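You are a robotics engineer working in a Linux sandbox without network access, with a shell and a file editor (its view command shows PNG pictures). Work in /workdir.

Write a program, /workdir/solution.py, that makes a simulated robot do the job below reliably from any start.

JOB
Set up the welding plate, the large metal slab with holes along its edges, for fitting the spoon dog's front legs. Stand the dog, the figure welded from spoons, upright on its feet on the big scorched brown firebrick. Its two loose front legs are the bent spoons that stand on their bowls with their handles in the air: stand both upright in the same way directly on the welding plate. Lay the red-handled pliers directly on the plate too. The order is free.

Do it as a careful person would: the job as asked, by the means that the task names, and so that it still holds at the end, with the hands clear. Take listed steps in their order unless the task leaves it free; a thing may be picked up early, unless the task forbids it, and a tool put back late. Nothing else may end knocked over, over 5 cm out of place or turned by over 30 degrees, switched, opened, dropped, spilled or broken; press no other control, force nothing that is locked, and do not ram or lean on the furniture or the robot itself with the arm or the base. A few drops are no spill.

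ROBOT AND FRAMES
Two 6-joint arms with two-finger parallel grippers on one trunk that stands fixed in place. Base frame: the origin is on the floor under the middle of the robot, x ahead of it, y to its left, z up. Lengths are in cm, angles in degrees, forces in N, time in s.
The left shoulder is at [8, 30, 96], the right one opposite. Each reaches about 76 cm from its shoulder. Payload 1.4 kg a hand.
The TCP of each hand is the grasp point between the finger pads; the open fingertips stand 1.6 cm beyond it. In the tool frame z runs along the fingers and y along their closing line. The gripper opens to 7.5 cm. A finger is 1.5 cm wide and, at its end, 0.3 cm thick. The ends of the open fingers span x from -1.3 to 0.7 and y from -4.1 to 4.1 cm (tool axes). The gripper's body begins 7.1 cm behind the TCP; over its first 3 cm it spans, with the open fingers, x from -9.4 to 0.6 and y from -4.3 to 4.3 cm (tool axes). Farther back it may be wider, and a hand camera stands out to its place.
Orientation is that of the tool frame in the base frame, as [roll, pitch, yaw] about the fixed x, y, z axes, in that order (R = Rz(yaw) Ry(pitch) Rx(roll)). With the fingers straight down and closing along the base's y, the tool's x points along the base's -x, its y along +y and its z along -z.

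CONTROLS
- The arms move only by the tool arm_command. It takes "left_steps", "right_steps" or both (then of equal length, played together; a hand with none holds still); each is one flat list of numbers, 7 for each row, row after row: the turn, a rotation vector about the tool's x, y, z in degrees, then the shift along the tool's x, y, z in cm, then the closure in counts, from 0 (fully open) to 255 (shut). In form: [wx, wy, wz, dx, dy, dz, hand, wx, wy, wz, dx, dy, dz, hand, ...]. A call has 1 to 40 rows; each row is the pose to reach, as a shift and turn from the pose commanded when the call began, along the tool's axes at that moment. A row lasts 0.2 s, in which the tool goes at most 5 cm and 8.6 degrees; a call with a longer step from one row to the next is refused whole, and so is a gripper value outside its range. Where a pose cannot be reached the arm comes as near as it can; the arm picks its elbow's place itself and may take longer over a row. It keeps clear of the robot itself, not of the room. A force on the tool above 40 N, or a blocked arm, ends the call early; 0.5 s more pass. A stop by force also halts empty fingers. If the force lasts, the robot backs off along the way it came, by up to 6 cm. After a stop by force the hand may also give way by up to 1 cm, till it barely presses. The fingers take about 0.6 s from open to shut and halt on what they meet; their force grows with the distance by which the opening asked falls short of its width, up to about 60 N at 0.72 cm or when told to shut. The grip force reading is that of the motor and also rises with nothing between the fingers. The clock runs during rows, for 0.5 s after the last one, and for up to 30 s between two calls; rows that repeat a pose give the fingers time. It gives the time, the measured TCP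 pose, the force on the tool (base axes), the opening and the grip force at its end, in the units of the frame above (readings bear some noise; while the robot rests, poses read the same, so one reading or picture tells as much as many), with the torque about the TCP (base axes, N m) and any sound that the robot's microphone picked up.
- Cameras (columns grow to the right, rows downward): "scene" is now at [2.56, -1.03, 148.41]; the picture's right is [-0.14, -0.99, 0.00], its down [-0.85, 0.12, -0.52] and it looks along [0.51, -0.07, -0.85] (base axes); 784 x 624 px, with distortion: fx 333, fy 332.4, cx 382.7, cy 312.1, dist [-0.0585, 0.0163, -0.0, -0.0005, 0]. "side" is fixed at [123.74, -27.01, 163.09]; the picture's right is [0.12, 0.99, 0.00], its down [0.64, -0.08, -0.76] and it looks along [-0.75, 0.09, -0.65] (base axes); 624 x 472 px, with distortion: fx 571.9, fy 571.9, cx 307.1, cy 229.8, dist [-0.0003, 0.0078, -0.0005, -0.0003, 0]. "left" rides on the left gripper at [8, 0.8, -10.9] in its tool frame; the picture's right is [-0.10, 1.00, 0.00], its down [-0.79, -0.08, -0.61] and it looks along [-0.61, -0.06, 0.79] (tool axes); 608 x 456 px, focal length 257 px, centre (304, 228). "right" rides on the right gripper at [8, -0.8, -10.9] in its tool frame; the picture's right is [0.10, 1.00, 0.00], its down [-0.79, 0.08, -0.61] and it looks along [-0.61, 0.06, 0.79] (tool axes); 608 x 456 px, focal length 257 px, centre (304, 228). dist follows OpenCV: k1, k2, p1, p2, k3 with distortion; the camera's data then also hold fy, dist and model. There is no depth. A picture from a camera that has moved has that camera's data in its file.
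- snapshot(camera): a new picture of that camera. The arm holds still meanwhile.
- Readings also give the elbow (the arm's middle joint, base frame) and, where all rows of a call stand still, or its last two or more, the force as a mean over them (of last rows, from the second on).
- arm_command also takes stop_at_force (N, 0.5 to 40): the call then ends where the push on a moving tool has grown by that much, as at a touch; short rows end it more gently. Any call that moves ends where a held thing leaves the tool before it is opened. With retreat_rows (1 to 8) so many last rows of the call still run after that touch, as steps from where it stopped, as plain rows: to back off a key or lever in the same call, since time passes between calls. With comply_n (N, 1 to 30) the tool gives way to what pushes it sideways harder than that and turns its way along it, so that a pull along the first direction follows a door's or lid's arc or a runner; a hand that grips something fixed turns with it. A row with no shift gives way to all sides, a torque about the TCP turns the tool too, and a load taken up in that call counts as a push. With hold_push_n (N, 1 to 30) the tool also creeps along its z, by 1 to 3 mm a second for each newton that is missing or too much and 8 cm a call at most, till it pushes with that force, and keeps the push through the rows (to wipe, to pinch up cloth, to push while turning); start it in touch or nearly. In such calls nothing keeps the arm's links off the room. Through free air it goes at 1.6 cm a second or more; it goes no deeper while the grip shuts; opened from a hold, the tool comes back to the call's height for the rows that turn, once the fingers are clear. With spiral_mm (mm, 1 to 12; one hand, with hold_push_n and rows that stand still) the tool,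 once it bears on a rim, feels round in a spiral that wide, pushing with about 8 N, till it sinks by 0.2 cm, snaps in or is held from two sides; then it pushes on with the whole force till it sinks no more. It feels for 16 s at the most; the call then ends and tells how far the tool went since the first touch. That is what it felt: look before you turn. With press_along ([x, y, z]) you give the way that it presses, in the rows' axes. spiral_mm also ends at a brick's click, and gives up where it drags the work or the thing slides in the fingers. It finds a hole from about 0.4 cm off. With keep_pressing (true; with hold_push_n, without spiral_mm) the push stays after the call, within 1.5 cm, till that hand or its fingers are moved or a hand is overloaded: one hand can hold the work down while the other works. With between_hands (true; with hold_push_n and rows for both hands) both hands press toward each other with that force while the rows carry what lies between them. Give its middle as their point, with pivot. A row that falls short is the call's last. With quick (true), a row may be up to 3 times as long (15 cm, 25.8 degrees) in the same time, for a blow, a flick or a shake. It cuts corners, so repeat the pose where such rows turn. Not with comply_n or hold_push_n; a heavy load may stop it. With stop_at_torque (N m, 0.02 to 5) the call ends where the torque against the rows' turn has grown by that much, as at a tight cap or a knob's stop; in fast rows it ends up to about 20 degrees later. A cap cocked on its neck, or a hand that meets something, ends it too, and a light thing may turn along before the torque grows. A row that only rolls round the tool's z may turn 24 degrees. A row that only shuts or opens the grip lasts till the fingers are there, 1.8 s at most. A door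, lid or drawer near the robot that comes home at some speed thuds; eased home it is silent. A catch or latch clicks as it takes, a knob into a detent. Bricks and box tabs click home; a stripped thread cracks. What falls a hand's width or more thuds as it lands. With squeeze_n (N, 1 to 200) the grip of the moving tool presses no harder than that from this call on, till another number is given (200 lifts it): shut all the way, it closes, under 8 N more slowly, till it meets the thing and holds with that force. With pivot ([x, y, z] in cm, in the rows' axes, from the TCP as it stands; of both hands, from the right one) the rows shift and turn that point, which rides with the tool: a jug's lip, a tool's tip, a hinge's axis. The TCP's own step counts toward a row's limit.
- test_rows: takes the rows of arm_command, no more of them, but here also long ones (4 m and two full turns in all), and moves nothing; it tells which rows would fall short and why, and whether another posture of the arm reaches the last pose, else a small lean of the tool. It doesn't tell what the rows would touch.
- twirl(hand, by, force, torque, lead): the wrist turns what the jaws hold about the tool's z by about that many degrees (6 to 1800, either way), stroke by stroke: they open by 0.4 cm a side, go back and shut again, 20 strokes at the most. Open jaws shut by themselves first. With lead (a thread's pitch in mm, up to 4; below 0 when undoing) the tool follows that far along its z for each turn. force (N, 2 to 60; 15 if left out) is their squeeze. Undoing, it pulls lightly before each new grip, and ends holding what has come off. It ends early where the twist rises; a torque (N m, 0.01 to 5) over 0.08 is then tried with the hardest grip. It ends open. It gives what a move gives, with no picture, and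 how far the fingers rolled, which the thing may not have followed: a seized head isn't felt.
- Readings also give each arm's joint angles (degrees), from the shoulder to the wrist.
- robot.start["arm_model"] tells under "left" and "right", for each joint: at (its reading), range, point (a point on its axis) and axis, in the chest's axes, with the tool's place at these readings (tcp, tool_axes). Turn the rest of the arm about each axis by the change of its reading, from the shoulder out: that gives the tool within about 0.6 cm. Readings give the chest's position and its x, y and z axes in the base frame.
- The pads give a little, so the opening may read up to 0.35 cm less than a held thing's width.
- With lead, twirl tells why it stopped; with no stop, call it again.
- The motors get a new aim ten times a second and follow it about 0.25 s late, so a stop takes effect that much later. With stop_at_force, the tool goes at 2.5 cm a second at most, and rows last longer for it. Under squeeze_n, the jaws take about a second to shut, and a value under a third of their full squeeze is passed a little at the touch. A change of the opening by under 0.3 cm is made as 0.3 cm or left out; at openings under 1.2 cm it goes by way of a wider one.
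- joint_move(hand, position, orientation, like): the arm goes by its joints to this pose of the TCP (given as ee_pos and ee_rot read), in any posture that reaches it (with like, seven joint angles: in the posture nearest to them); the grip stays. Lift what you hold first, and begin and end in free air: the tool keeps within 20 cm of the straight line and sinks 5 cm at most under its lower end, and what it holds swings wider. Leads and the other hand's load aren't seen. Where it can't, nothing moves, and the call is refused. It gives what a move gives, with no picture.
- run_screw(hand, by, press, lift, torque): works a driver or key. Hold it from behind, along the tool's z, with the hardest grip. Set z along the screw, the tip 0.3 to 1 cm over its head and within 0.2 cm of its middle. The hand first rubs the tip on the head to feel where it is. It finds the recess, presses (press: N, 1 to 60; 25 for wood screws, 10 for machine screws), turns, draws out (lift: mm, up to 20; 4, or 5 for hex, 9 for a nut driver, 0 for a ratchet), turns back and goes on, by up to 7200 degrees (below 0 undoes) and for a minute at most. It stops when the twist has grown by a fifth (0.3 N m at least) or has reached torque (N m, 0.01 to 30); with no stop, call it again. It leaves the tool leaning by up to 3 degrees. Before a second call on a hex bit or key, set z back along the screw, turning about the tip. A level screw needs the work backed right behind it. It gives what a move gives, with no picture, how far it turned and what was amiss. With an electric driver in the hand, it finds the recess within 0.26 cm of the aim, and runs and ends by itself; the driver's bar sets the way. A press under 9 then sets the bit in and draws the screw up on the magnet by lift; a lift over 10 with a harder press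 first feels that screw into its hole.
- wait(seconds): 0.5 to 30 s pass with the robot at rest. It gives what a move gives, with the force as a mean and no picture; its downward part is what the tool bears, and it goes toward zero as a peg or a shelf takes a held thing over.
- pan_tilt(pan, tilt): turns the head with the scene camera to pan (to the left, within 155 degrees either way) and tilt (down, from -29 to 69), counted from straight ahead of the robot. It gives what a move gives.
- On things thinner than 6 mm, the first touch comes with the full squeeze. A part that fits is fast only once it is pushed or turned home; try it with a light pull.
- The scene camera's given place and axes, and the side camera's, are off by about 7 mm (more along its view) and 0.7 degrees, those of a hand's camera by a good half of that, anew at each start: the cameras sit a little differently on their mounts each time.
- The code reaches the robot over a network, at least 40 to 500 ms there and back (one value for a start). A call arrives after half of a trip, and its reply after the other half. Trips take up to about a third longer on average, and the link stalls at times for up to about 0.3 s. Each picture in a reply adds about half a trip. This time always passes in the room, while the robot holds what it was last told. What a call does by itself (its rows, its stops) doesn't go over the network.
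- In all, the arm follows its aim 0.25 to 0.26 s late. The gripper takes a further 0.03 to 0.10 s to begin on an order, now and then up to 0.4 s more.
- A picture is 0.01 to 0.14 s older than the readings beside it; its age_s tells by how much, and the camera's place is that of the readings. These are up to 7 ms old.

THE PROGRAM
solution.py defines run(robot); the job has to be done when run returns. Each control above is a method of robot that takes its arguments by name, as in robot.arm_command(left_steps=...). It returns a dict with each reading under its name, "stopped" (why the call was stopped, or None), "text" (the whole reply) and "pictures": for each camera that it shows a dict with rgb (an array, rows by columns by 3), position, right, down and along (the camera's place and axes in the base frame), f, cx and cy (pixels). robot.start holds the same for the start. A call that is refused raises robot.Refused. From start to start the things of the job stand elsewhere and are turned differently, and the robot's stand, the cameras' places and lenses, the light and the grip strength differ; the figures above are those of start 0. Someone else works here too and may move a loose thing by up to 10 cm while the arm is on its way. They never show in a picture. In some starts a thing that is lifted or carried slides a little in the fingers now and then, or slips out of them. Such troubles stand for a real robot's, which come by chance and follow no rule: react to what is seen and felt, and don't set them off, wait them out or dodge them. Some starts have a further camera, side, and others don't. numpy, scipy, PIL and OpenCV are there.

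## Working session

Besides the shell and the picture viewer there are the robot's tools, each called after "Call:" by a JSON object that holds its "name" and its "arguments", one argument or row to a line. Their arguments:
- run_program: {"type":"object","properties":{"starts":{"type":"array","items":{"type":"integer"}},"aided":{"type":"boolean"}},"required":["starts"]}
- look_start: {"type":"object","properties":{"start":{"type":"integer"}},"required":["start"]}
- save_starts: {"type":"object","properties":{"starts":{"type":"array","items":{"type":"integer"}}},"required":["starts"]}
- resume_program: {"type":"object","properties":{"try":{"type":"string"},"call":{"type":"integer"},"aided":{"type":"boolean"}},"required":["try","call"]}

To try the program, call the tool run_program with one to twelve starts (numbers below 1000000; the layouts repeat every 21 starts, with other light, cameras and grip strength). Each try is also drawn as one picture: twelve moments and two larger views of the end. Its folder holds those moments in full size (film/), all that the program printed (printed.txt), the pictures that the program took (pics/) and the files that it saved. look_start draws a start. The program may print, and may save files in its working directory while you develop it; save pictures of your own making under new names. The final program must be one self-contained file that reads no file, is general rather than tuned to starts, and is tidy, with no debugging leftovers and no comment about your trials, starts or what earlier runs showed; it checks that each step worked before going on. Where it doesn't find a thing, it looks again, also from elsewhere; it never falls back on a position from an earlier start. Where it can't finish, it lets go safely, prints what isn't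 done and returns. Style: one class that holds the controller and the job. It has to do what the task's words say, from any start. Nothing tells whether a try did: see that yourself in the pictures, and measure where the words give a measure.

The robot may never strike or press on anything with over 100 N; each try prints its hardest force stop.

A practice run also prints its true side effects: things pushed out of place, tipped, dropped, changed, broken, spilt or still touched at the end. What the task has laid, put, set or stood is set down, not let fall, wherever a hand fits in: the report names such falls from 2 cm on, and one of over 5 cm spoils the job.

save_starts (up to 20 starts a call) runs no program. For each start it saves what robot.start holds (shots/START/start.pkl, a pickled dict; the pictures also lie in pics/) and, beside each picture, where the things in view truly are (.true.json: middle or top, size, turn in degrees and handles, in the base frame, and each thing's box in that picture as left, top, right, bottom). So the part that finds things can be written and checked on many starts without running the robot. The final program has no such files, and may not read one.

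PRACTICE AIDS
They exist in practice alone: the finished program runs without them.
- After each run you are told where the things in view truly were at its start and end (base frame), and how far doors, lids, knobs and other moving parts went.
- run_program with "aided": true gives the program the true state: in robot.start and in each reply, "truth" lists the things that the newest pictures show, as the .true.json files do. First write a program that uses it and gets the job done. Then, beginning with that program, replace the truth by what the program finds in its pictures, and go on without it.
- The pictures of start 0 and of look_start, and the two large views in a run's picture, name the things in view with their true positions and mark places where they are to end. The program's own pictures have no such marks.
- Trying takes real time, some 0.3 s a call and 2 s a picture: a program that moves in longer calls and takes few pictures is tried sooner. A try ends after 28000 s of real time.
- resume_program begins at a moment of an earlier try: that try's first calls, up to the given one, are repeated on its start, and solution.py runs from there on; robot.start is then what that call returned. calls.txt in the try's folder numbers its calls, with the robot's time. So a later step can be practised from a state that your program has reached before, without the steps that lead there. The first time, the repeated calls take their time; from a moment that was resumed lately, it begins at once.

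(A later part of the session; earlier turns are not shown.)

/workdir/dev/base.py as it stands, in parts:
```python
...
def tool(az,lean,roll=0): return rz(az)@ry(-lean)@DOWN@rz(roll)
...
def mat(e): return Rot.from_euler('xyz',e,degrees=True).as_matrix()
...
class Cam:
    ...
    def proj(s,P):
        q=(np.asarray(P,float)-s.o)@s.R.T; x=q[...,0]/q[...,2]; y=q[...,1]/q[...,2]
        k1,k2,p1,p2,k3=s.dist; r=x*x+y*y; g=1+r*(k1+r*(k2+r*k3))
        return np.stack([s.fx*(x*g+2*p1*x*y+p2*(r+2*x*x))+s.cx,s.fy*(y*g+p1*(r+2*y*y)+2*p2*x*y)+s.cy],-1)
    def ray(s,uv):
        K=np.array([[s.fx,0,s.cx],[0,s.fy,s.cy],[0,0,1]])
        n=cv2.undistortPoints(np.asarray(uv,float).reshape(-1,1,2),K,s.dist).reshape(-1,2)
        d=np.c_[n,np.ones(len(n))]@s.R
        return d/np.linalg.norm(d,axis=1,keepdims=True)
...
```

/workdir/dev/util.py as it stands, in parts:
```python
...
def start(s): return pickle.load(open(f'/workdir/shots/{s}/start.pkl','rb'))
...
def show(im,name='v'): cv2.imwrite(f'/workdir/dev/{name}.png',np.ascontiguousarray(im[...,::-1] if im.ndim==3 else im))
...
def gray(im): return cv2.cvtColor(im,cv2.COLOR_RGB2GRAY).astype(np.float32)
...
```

View /workdir/dev/v.png

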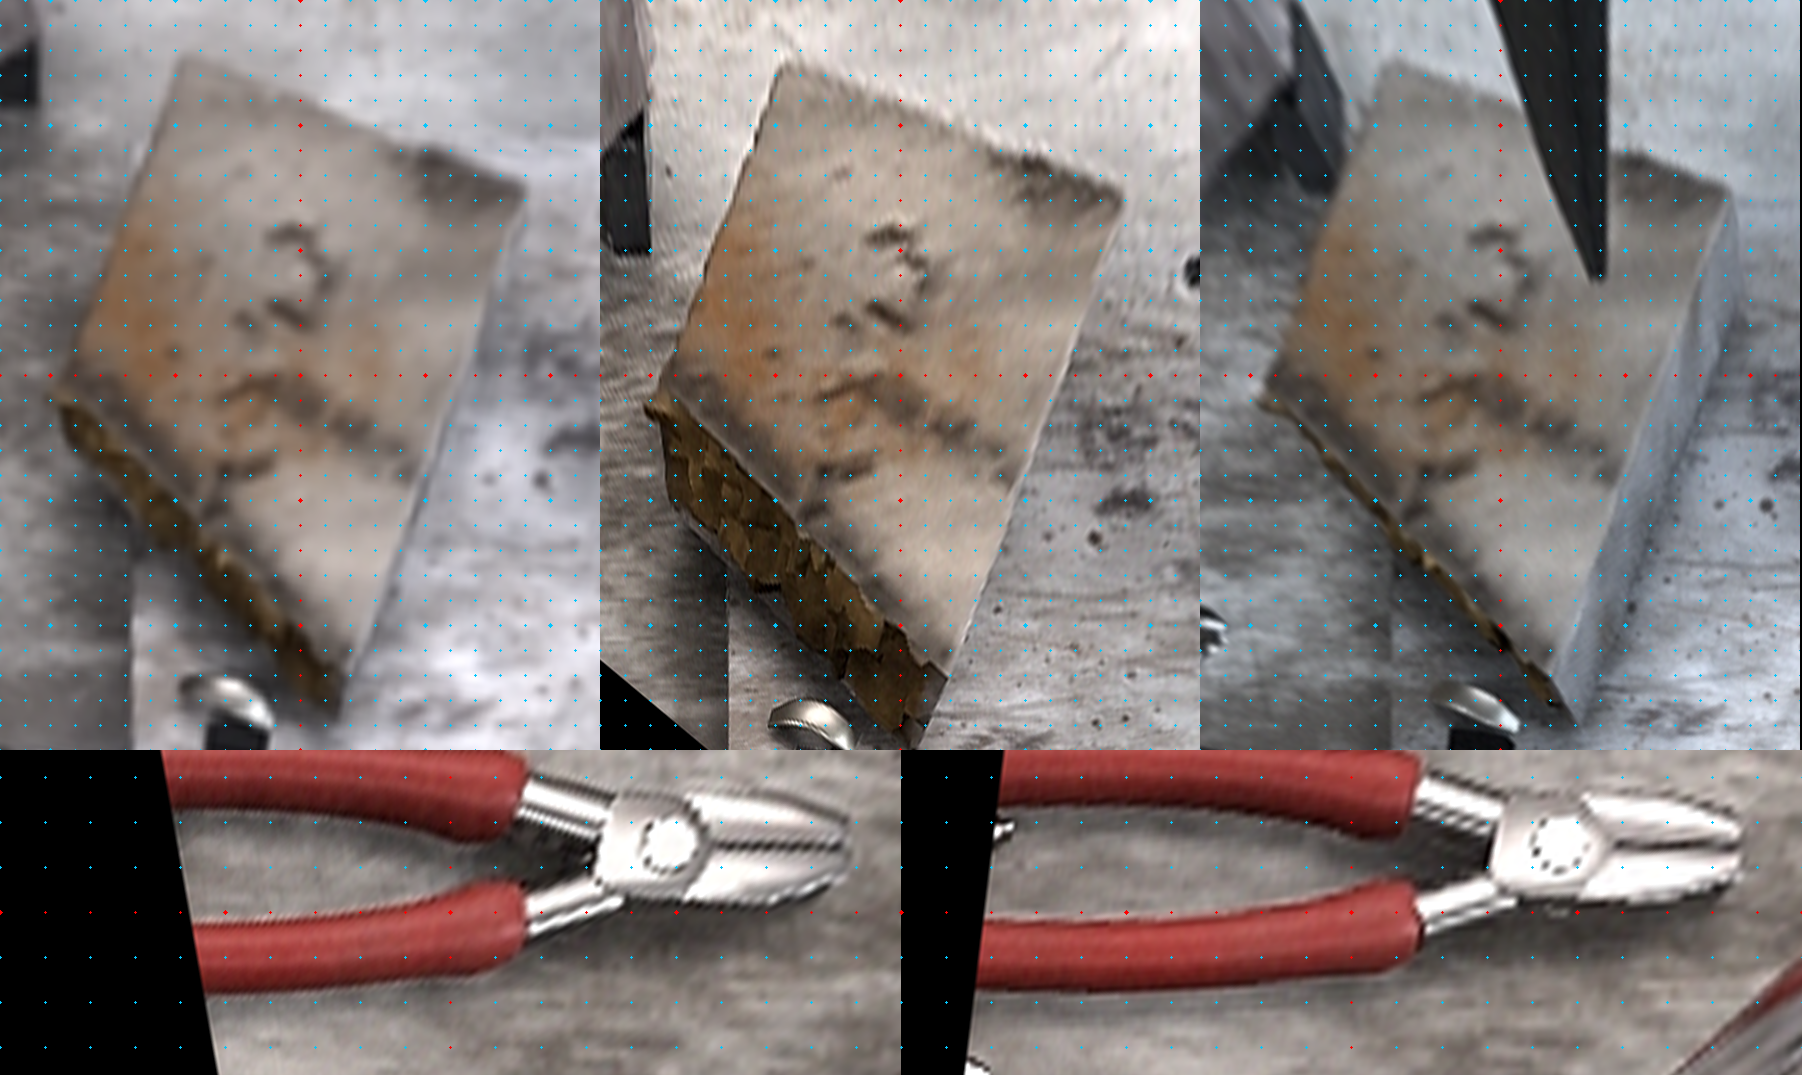

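```bash
cd /workdir/dev; cat > a6.py <<'E'
from util import *
np.set_printoptions(precision=2,suppress=True,linewidth=200)
rows=[]
for h in('left','right'):
    # mean over starts of the edge strength
    G=[]
    for s in range(40):
        g=np.log(gray(start(s)['pictures'][h]['rgb'])+8); g=cv2.GaussianBlur(g,(0,0),1); G.append(np.clip(np.hypot(cv2.Sobel(g,5,1,0),cv2.Sobel(g,5,0,1)),0,1))
    m=(np.mean(G,0)*400).clip(0,255).astype(np.uint8); m=np.dstack([m]*3)
    L=pickle.load(open('../runs/004_start4/cal.pkl','rb'))
    im=[e for e in L if e['cam']==h and e['tag']==(8 if h=='left' else 7)][0]['reply']['pictures'][h]['rgb']
    o,M=MOUNT[h]; cam=Cam(dict(position=o,right=M[0],down=M[1],along=M[2],f=257.1,cx=304,cy=228))
    out=[]
    for a in(m,im):
        a=cv2.resize(a[165:285,180:430],None,fx=3.6,fy=3.6,interpolation=cv2.INTER_CUBIC)
        for p in[(x,y,z) for x in(.7,-1.3) for y in(-4.1,-3.75,3.75,4.1) for z in(1.6,)]+[(0,0,0),(0,3.75,0),(0,-3.75,0)]:
            u=(cam.proj(p)-[180,165]+.5)*3.6-.5; cv2.circle(a,(int(u[0]),int(u[1])),2,(255,0,0),-1)
        out.append(a)
    rows.append(np.hstack(out))
show(np.vstack(rows))
E
python3 a6.py
```

```text
(no output)
```

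View /workdir/dev/v.png

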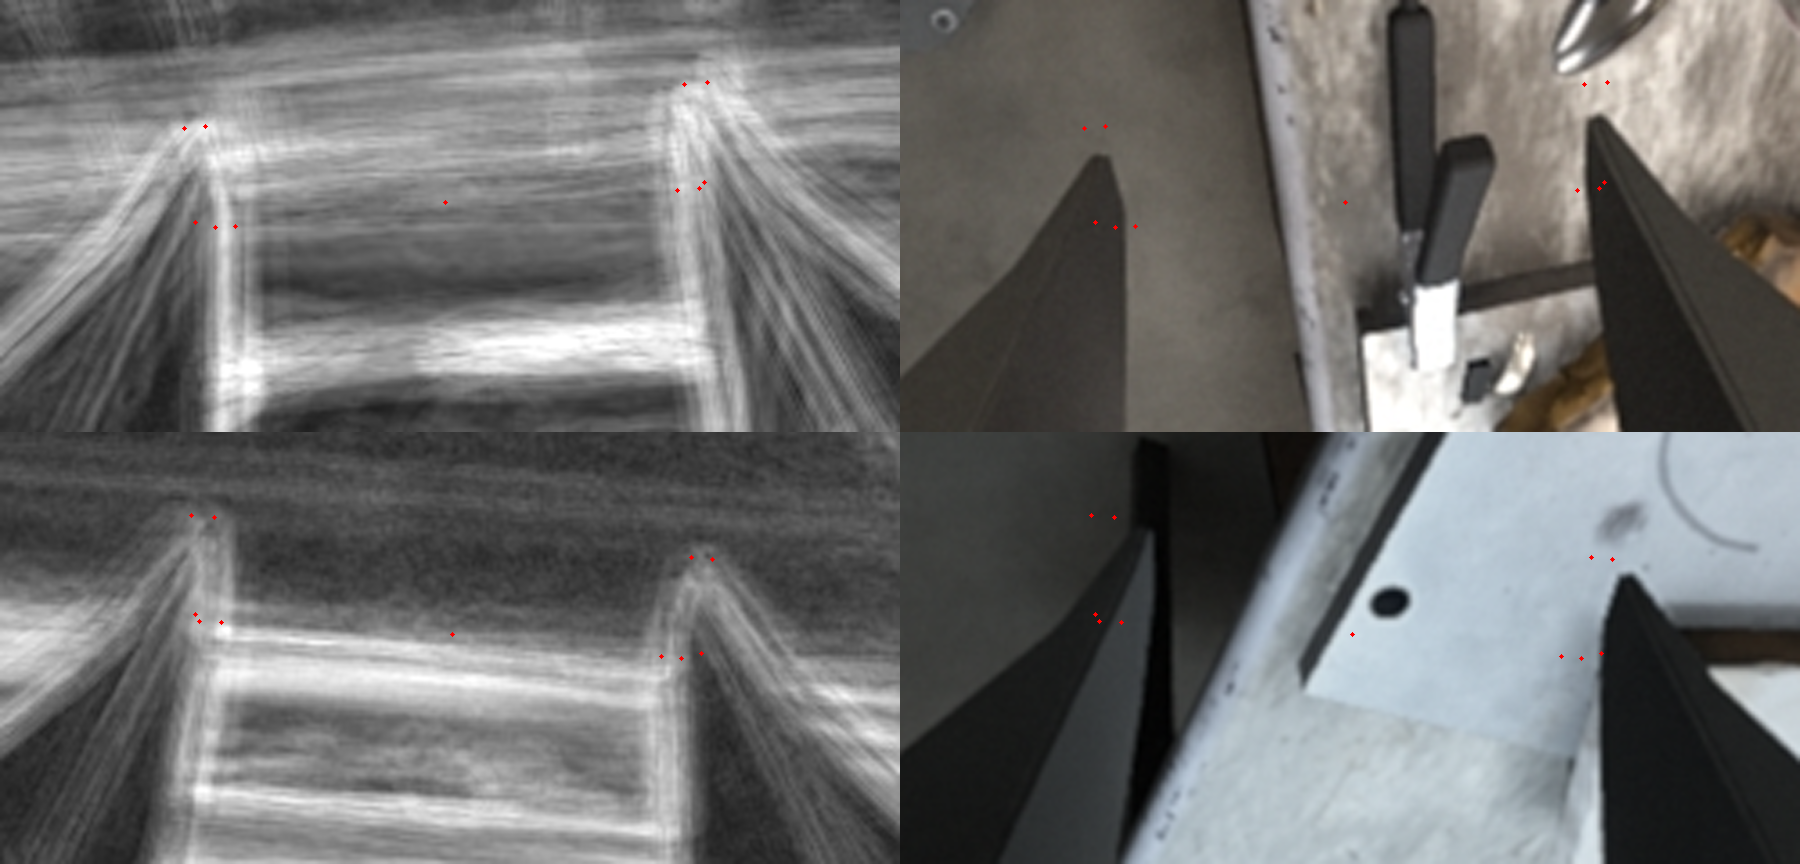

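```bash
cd /workdir/dev; python3 - <<'E'
from util import *
np.set_printoptions(precision=2,suppress=True,linewidth=200)
o,M=MOUNT['left']; cam=Cam(dict(position=o,right=M[0],down=M[1],along=M[2],f=257.1,cx=304,cy=228))
for uv,k,v in[((209.4,232.8),0,.65),((178,262.8),0,.65),((131,316),0,.65),((240.6,216.1),1,-3.75),((241.1,276.7),1,-3.75),((241.1,340),1,-3.75)]:
    d=cam.ray([uv])[0]; print(cam.o+d*(v-cam.o[k])/d[k])
for s in(0,4):
  L=pickle.load(open(f'../runs/004_start{s}/cal.pkl','rb'))
  for h in('left','right'):
    D=[]
    for e in L:
        if e['cam']==h:
            c=Cam(e['reply']['pictures'][h]);R=mat(e['last'][h+'_ee_rot']); D.append(R.T@(c.o-e['last'][h+'_ee_pos']))
    print(np.mean(D,0),np.std(D,0))
print(L[3]['reply']['text'],L[3]['reply']['taken'])
E
```

```text
[ 0.65 -4.52 -1.24]
[ 0.65 -5.32 -3.19]
[ 0.65 -6.01 -5.72]
[-0.31 -3.75  1.42]
[-2.54 -3.75 -1.29]
[-4.56 -3.75 -3.88]
[  8.     0.82 -10.95] [0.04 0.03 0.02]
[  7.97  -0.85 -10.99] [0.05 0.03 0.03]
[  7.99   0.82 -10.94] [0.03 0.02 0.01]
[  7.99  -0.84 -11.01] [0.03 0.01 0.02]
taken 
```

```bash
mkdir -p /workdir/src; cd /workdir/src; cat > p1_geometry.py <<'E'
"""Sets up the welding plate: the spoon dog onto the firebrick, its legs and the pliers onto the plate.

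The head camera is calibrated on the plate's holes, and the arms and hand cameras on the bench's
texture and the fingertips. Things are found by fitting their shapes to the edges in the pictures.
What one arm cannot both take and place is set down where the other one reaches it.

Lengths are in cm and angles in degrees; poses are 4x4 matrices in the base frame.
"""
import itertools
from collections import namedtuple

import cv2
import numpy as np
from scipy.spatial import cKDTree
from scipy.spatial.transform import Rotation

HANDS = ('left', 'right')
UP = np.array([0., 0., 1.])


# ---------------------------------------------------------------- poses

def unit(v):
    return v / (np.linalg.norm(v, axis=-1, keepdims=True) + 1e-9)


def turn(x, y, z):
    """The rotation matrix of a rotation vector."""
    return cv2.Rodrigues(np.radians([x, y, z], dtype=float))[0]


def turn_of(rotation):
    return Rotation.from_matrix(rotation).as_rotvec(degrees=True)


def pose(position=(0, 0, 0), rotation=None):
    result = np.eye(4)
    result[:3, 3] = position
    if rotation is not None:
        result[:3, :3] = rotation
    return result


def standing(x, y, z, yaw):
    return pose((x, y, z), turn(0, 0, yaw))


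def yaw_of(frame):
    return np.degrees(np.arctan2(frame[1, 0] - frame[0, 1], frame[0, 0] + frame[1, 1]))


def tilt_of(frame):
    return np.degrees(np.arccos(np.clip(frame[2, 2], -1, 1)))


def inverse(frame):
    return pose(-frame[:3, :3].T @ frame[:3, 3], frame[:3, :3].T)


def apply(frame, points):
    """Points carried by one pose, or by each pose of a stack."""
    return np.asarray(points) @ np.swapaxes(frame[..., :3, :3], -1, -2) + (
        frame[:3, 3] if frame.ndim == 2 else frame[:, None, :3, 3])


def nudge(frame, twist):
    """The pose turned about its own origin and shifted; the twist is in base axes."""
    return pose(frame[:3, 3] + twist[3:], turn(*twist[:3]) @ frame[:3, :3])


def twist_between(start, end):
    return np.r_[turn_of(end[:3, :3] @ start[:3, :3].T), end[:3, 3] - start[:3, 3]]


def raised(frame, height):
    return pose(height * UP) @ frame


def pointing(azimuth, lean, roll=0):
    """The tool's orientation with its fingers leaning from straight down toward an azimuth."""
    return turn(0, 0, azimuth) @ turn(0, -lean, 0) @ np.diag([-1., 1., -1.]) @ turn(0, 0, roll)


def inside_by(corners, points):
    """How far points lie inside a convex polygon with counter-clockwise corners."""
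    along = unit(np.roll(corners, -1, 0) - corners)
    offset = points[..., None, :2] - corners
    return (along[:, 0] * offset[..., 1] - along[:, 1] * offset[..., 0]).min(-1)


# ---------------------------------------------------------------- the arms

ARM_BASE = {'left': np.array([6., 30., 96.]), 'right': np.array([6., -30., 96.])}
SHOULDER_OFFSET, UPPER_ARM, FOREARM, FOREARM_BEND, WRIST_LINK = 2., 26.4, 25.22, 13.8, 7.4
WRIST_IN_TOOL = np.array([-4.4, 0., -16.6])
JOINT_RANGE = np.array([[-140, 140], [-80, 110], [2, 175], [-88, 88], [-88, 88], [-118, 118]])
CAMERA_IN_TOOL = {
    hand: pose((8., .82 * side, -10.97), np.array([[-.0975 * side, .9952, 0.],
                                                   [-.7869, -.0772 * side, -.6123],
                                                   [-.6094, -.0597 * side, .7906]]).T)
    for hand, side in zip(HANDS, (1, -1))}
FULL_OPENING = 7.5

Posture = namedtuple('Posture', 'angles stretch points axes')


def posture(hand, tool):
    """Inverse kinematics for one tool pose or a stack: joint angles, the distance from
    shoulder to wrist, and each joint's point and axis."""
    fingers = tool[..., :3, 2]
    wrist = tool[..., :3, 3] + tool[..., :3, :3] @ WRIST_IN_TOOL
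    up = np.broadcast_to(UP, wrist.shape)
    base = np.broadcast_to(ARM_BASE[hand], wrist.shape)
    out = unit((wrist - base) * [1, 1, 0])
    across = np.cross(up, out)

    def dot(a, b):
        return (a * b).sum(-1)

    def heading(angle):
        return np.sin(angle)[..., None] * out + np.cos(angle)[..., None] * up

    pitch = np.arctan2(dot(fingers, out), fingers[..., 2]) % (2 * np.pi)
    shoulder = base + SHOULDER_OFFSET * out
    forearm_end = wrist - WRIST_LINK * heading(pitch)
    span = forearm_end - shoulder
    stretch = np.linalg.norm(span, axis=-1)
    bend = np.arccos(np.clip((stretch ** 2 - UPPER_ARM ** 2 - FOREARM ** 2) / (2 * UPPER_ARM * FOREARM), -1, 1))
    lift = np.arctan2(dot(span, out), span[..., 2]) - np.arctan2(
        FOREARM * np.sin(bend), UPPER_ARM + FOREARM * np.cos(bend))
    elbow = bend + np.radians(FOREARM_BEND)
    hinge = heading(pitch + np.pi / 2)
    angles = np.degrees(np.stack([
        np.arctan2(out[..., 1], out[..., 0]), lift, elbow, pitch - lift - elbow,
        np.arcsin(np.clip(dot(fingers, across), -1, 1)),
        np.arctan2(dot(tool[..., :3, 0], np.cross(fingers, hinge)), dot(tool[..., :3, 0], hinge))], -1))
    points = np.stack([base, shoulder, shoulder + UPPER_ARM * heading(lift), forearm_end, wrist, wrist], -2)
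    return Posture(angles, stretch, points, np.stack([up, across, across, across, hinge, fingers], -2))


def reach_margin(hand, tool):
    """Roughly how many cm a tool pose lies within the arm's reach and joint limits."""
    arm = posture(hand, tool)
    free = np.minimum(arm.angles - JOINT_RANGE[:, 0], JOINT_RANGE[:, 1] - arm.angles).min(-1)
    return np.minimum(UPPER_ARM + FOREARM - arm.stretch, free / 4)


def joint_effect(hand, tool):
    """The twist of the tool for one degree at each joint, as a 6x6 matrix."""
    arm = posture(hand, tool)
    return np.vstack([arm.axes.T, np.radians(np.cross(arm.axes, tool[:3, 3] - arm.points)).T])


E
cat > p2_vision.py <<'E'
# ---------------------------------------------------------------- pictures

# hidden masks the pixels that the robot itself covers; cache keeps the filtered pictures.
View = namedtuple('View', 'rgb frame focal centre dist hidden cache')


def make_view(picture):
    left, _, right = np.linalg.svd(np.array([picture['right'], picture['down'], picture['along']], float).T)
    rgb = np.ascontiguousarray(picture['rgb'])
    return View(rgb, pose(picture['position'], left @ right),
                np.array([picture['f'], picture.get('fy', picture['f'])]),
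                np.array([picture['cx'], picture['cy']], float),
                np.array(picture.get('dist', [0] * 5), float), np.zeros(rgb.shape[:2], np.uint8), {})


def project(view, points):
    local = (points - view.frame[:3, 3]) @ view.frame[:3, :3]
    flat = np.clip(local[..., :2] / np.maximum(local[..., 2:], .5), -3, 3)
    if view.dist.any():
        k1, k2, p1, p2, k3 = view.dist
        r = np.minimum(flat[..., :1] ** 2 + flat[..., 1:] ** 2, 3)
        flat = flat * (1 + r * (k1 + r * (k2 + r * k3)) + 2 * (p1 * flat[..., 1:] + p2 * flat[..., :1])) + r * [p2, p1]
    return flat * view.focal + view.centre


def rays(view, pixels):
    flat = (np.asarray(pixels, float) - view.centre) / view.focal
    if view.dist.any():
        flat = cv2.undistortPoints(flat.reshape(-1, 1, 2), np.eye(3), view.dist).reshape(flat.shape)
    return unit(np.concatenate([flat, np.ones_like(flat[..., :1])], -1)) @ view.frame[:3, :3].T


def at_height(view, pixels, height):
    """Where the rays through pixels meet a level plane."""
    direction, eye = rays(view, pixels), view.frame[:3, 3]
    return eye + direction * ((height - eye[2]) / np.minimum(direction[..., 2], -.02))[..., None]


def sample(image, pixels, outside=0.):
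    """Interpolates an image at a two-dimensional array of pixels."""
    return cv2.remap(image, pixels.astype(np.float32), None, cv2.INTER_LINEAR,
                     borderMode=cv2.BORDER_CONSTANT, borderValue=outside)


def blurred(image, sigma):
    return cv2.GaussianBlur(image, (0, 0), sigma)


def disc(radius):
    return cv2.getStructuringElement(cv2.MORPH_ELLIPSE, (2 * radius + 1, 2 * radius + 1))


def channel(view, name):
    """The picture as log brightness ('grey'), redness ('red') or brownness ('brown')."""
    if name not in view.cache:
        r, g, b = np.moveaxis(view.rgb.astype(np.float32), -1, 0)
        if name == 'grey':
            view.cache[name] = np.log((r + 2 * g + b) / 4 + 15)
        elif name == 'red':
            view.cache[name] = 2 * np.clip((r - g - np.abs(g - b)) / (r + 30) - .1, 0, .5)
        else:
            view.cache[name] = 3 * np.clip((r - b) / (r + b + 30), -.2, .2)
    return view.cache[name]


def slopes(view, name, sigma):
    """A channel's gradient, scaled to the height of a step, and zero where the robot is seen."""
    if (name, sigma) not in view.cache:
        smooth = blurred(channel(view, name), sigma)
        gradient = np.dstack([cv2.Sobel(smooth, cv2.CV_32F, 1, 0), cv2.Sobel(smooth, cv2.CV_32F, 0, 1)])
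        gradient[cv2.dilate(view.hidden, disc(int(sigma + .5))) > 0] = 0
        view.cache[name, sigma] = gradient * np.float32((sigma + .6) * 2.5 / 8)
    return view.cache[name, sigma]


def grain(image):
    """The fine texture of a log brightness image, with its contrast levelled."""
    return np.tanh(12 * (blurred(image, .7) - blurred(image, 4)))


def match_patches(expected, seen, usable, reach, half=10, step=7):
    """Finds patches of one image again in another; gives their pixels in both."""
    padded = cv2.copyMakeBorder(seen, reach, reach, reach, reach, cv2.BORDER_CONSTANT)
    whole = cv2.erode(usable.astype(np.uint8), np.ones((2 * half - 3,) * 2, np.uint8))
    pairs = []
    for y, x in itertools.product(*(range(half, size - half, step) for size in seen.shape)):
        if not whole[y, x]:
            continue
        fit = cv2.matchTemplate(padded[y - half:y + half + 1 + 2 * reach, x - half:x + half + 1 + 2 * reach],
                                expected[y - half:y + half + 1, x - half:x + half + 1], cv2.TM_CCOEFF_NORMED)
        _, best, _, (i, j) = cv2.minMaxLoc(fit)
        if best > .5 and 0 < i < 2 * reach and 0 < j < 2 * reach:
            pairs.append([x, y, x + i - reach + vertex(*fit[j, i - 1:i + 2]),
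                          y + j - reach + vertex(*fit[j - 1:j + 2, i])])
    pairs = np.array(pairs, float).reshape(-1, 4)
    return pairs[:, :2], pairs[:, 2:]


def vertex(before, middle, after):
    """The offset of a peak from the middle one of three samples."""
    return .5 * (before - after) / min(before - 2 * middle + after, -1e-9)


def agreeing(first, second, tolerance, rng):
    """The largest set of ray pairs that one rotation maps onto each other."""
    best = np.zeros(len(first), bool)
    for _ in range(150):
        pair = rng.choice(len(first), 2, replace=False)
        left, _, right = np.linalg.svd(first[pair].T @ second[pair])
        rotation = left @ np.diag([1, 1, np.linalg.det(left @ right)]) @ right
        fits = np.linalg.norm(second @ rotation.T - first, axis=1) < tolerance
        if fits.sum() > best.sum():
            best = fits
    return best


E
cat > p3_shapes.py <<'E'
# ---------------------------------------------------------------- shapes

# A strip is a list of (x, y, z, half width) with its width along y; a dome is an egg-shaped
# half ellipsoid (a whole one if closed). Each thing's origin is on the ground beneath it.
Strip = namedtuple('Strip', 'path half_thickness colour weight', defaults=(.1, 'grey', 1.))
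Dome = namedtuple('Dome', 'centre radii rotation closed weight', defaults=((0, 0, 0), False, 1.))
Rim = namedtuple('Rim', 'corners colour weight')
Outline = namedtuple('Outline', 'points tangents outwards weights signs colours')

BOWL = (3.45, 2.05, 1.1)
BOWL_TAPER = .1
BRICK_HEIGHT = 3.
BRICK_TOP = np.array([[11., 4.1], [-2.3, 8.9], [-13.5, -2.5], [5.7, -9.7]])
PLATE_THICKNESS = 2.
PLATE_TOP = np.array([[15.45, 28.7], [-15.45, 28.7], [-15.45, -28.7], [15.45, -28.7]])
PLATE_HOLES = np.array([[x, y, 0] for x in (-13.95, 13.95) for y in (20.76, 6.62, -7.82, -23.25)])


def mirrored(*parts):
    """The parts together with their mirror images across the thing's middle plane."""
    images = [part._replace(path=np.multiply(part.path, (1, -1, 1, 1))) if isinstance(part, Strip) else
              part._replace(centre=np.multiply(part.centre, (1, -1, 1)), rotation=np.multiply(part.rotation, (-1, 1, -1)))
              for part in parts]
    return list(parts) + images


SHAPES = {
    'leg': [Dome((0, 0, .05), BOWL),
            Strip([(3.5, 0, .5, .25), (4., 0, 1.6, .22), (3.85, 0, 3.5, .27), (3.45, 0, 7, .5),
                   (2.95, 0, 10.3, .7), (2.7, 0, 11.9, .4)], weight=.8)],
    'dog': mirrored(Dome((0, 3.15, .05), BOWL, (0, 0, -6)),
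                    Strip([(3.5, 2.8, .5, .25), (4.6, 2.6, 2.4, .25), (2., 1.7, 7.3, .55), (3.8, .8, 11.6, .5)],
                          weight=.6),
                    Dome((-11.4, 1.2, 14), (2.1, 1.2, .5), (0, 90, 0), True, .4)) + [
        Strip([(3.2, 0, 10.5, .65), (-7.5, 0, 9.3, .25), (-10.3, 0, 11.4, .25)], weight=.8),
        Strip([(3.2, 0, 10.5, .3), (4.8, 0, 11.3, .3), (5.9, 0, 13, .35), (6.3, 0, 15.5, .55), (6.4, 0, 18.2, .45)],
              weight=.5),
        Dome((-13.8, 0, 11.1), (3.45, 2.05, 1.), (0, -8, 0), True, .6)],
    'pliers': mirrored(Strip([(1.4, 1.45, .8, .75), (-1.5, 1.85, .8, .72), (-5, 2., .8, .72), (-8.5, 1.9, .8, .72)],
                             .75, 'red'),
                       Strip([(1.7, 1.3, .8, .4), (3.3, .7, .8, .4)], .4, weight=.4)) + [
        Strip([(3.3, 0, .8, 1.1), (5.5, 0, .8, 1.25), (7.3, 0, .7, 1.), (8.5, 0, .7, .55)], .45, weight=.5),
        *(Rim([(1.6, y + side, .9), (1.6, y - side, .9)], 'red', 1.5) for y, side in ((1.45, -.6), (-1.45, -.6))),
        *(Rim([(-8.7, y - side, .9), (-8.7, y + side, .9)], 'red', 1.5) for y, side in ((1.9, -.5), (-1.9, -.5)))],
    'brick': [Rim(np.c_[BRICK_TOP[[2, 3, 0, 1]], [BRICK_HEIGHT] * 4], 'brown', 1.),
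              Rim(np.c_[BRICK_TOP[[0, 1, 2, 3, 0]], [BRICK_HEIGHT] * 5], 'grey', .7)],
}

# The outer and inner edge of the finger on the tool's +y side when it is fully open.
FINGER_OUTLINE = np.array([(.65, 5.32, -3.19), (.65, 4.52, -1.24), (.65, 4.1, 1.6),
                           (.65, 3.75, 1.6), (-.31, 3.75, 1.42), (-2.54, 3.75, -1.29)])


def resampled(path, spacing):
    """Evenly spread points on a polyline (with any further columns), and its direction there."""
    path = np.asarray(path, float)
    steps = np.diff(path[:, :3], axis=0)
    run = np.r_[0, np.cumsum(np.linalg.norm(steps, axis=1))]
    count = max(int(run[-1] / spacing), 2)
    places = (np.arange(count) + .5) * run[-1] / count
    return (np.stack([np.interp(places, run, column) for column in path.T], 1),
            unit(steps)[np.searchsorted(run, places) - 1])


def egg(dome, directions):
    """Points of the unit sphere carried onto a dome."""
    points = directions * dome.radii
    points[:, 1] *= 1 + BOWL_TAPER * directions[:, 0]
    return points @ turn(*dome.rotation).T + dome.centre


def outline(parts, eye, thinnest, spacing=.6):
    """Samples of the edges that a shape shows to an eye in its own frame. Strips are drawn no
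    thinner than a blurred picture shows them. A sign of 1 means darker inside, -1 a stronger
    colour inside, and 0 either."""
    pieces = []
    for part in parts:
        if isinstance(part, Dome):
            toward = unit((eye - part.centre) @ turn(*part.rotation) / part.radii)
            side = unit(np.cross(UP, toward))
            count = int(3 * (part.radii[0] + part.radii[1]) / spacing)
            angle = (np.arange(count)[:, None] + .5) * 2 * np.pi / count
            far = np.cross(toward, side)
            near = far if part.closed else np.cross(UP, side)
            points = egg(part, np.cos(angle) * side + np.sin(angle) * np.where(np.sin(angle) > 0, far, near))
            tangents = unit(np.roll(points, -1, 0) - np.roll(points, 1, 0))
            pieces.append((points, tangents, unit(points - part.centre), part.weight, 0 if part.closed else 1, 'grey'))
        elif isinstance(part, Strip):
            spine, tangents = resampled(part.path, spacing * 1.5)
            outward = unit(np.cross(tangents, eye - spine[:, :3]))
            face = unit(np.cross(tangents, [0, 1, 0]))
            half = np.hypot(spine[:, 3] * (outward * np.cross(face, tangents)).sum(1),
                            part.half_thickness * (outward * face).sum(1))
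            for side in (outward, -outward):
                pieces.append((spine[:, :3] + side * np.maximum(half, thinnest)[:, None], tangents, side,
                               part.weight, 0 if part.colour == 'grey' else -1, part.colour))
        else:
            points, tangents = resampled(part.corners, spacing * 1.5)
            pieces.append((points, tangents, np.cross(tangents, UP), part.weight,
                           0 if part.colour == 'grey' else -1, part.colour))
    counts = [len(piece[0]) for piece in pieces]
    columns = list(zip(*pieces))
    return Outline(*map(np.vstack, columns[:3]), *(np.repeat(column, counts) for column in columns[3:]))


def edge_support(view, edges, frames, sigma):
    """For each pose of a stack and each edge sample, from -1 to 1, how well the picture shows it."""
    pixels = project(view, apply(frames, edges.points))
    middle = frames[len(frames) // 2]
    along, outward = (project(view, apply(middle, edges.points + .1 * way)) - pixels[len(frames) // 2]
                      for way in (edges.tangents, edges.outwards))
    along = unit(along).astype(np.float32)
    normal = along[:, ::-1] * np.float32([1, -1])
    normal *= np.sign((normal * outward).sum(1, keepdims=True))
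    support = np.zeros(pixels.shape[:2], np.float32)
    for colour in set(edges.colours):
        chosen = edges.colours == colour
        gradient = sample(slopes(view, colour, sigma), pixels[:, chosen])
        step, clutter = (gradient[..., 0] * way[chosen, 0] + gradient[..., 1] * way[chosen, 1] for way in (normal, along))
        sign = edges.signs[chosen].astype(np.float32)
        step = np.where(sign > 0, np.maximum(step, -.4 * step), np.where(sign < 0, -step, np.abs(step)))
        support[:, chosen] = (step - np.abs(clutter)) / (np.abs(step) + np.abs(clutter) + .2)
    return support


def shape_score(views, parts, frames, sigma, spacing=.6):
    """The mean edge support of a shape over views, for a stack of poses that lie close together."""
    middle = frames[len(frames) // 2]
    total = 0
    for view in views:
        eye = apply(inverse(middle), view.frame[:3, 3])
        edges = outline(parts, eye, (sigma + .4) * np.linalg.norm(eye) / view.focal[0], spacing)
        total = total + edge_support(view, edges, frames, sigma) @ edges.weights / edges.weights.sum()
    return total / len(views)


def nudged_stack(frame, twists, pivot):
    """A pose moved by each of many twists, which are given in its own axes about a pivot."""
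    moves = np.tile(np.eye(4), (len(twists), 1, 1))
    moves[:, :3, :3] = Rotation.from_rotvec(twists[:, :3], degrees=True).as_matrix()
    moves[:, :3, 3] = twists[:, 3:] + pivot - moves[:, :3, :3] @ pivot
    return frame @ moves


def climb(score, frame, spread, sigmas, rng, pivot=np.zeros(3), stiffness=0., count=160):
    """Raises score(poses, sigma) by a narrowing random search from blurred to sharp pictures.
    spread is the first search range of the twist; stiffness holds the pose near its start."""
    best, scale = np.zeros(6), np.asarray(spread, float)
    pull = stiffness / np.where(scale > 0, scale, 1) ** 2
    for sigma in sigmas:
        for _ in range(3):
            twists = best + rng.normal(size=(count, 6)) * scale * rng.choice([.3, 1], (count, 1))
            twists[count // 2] = best
            values = score(nudged_stack(frame, twists, pivot), sigma) - twists ** 2 @ pull
            best, scale = twists[values.argmax()], scale * .72
    return values.max(), nudged_stack(frame, best[None], pivot)[0]


E
```

```text
(no output)
```

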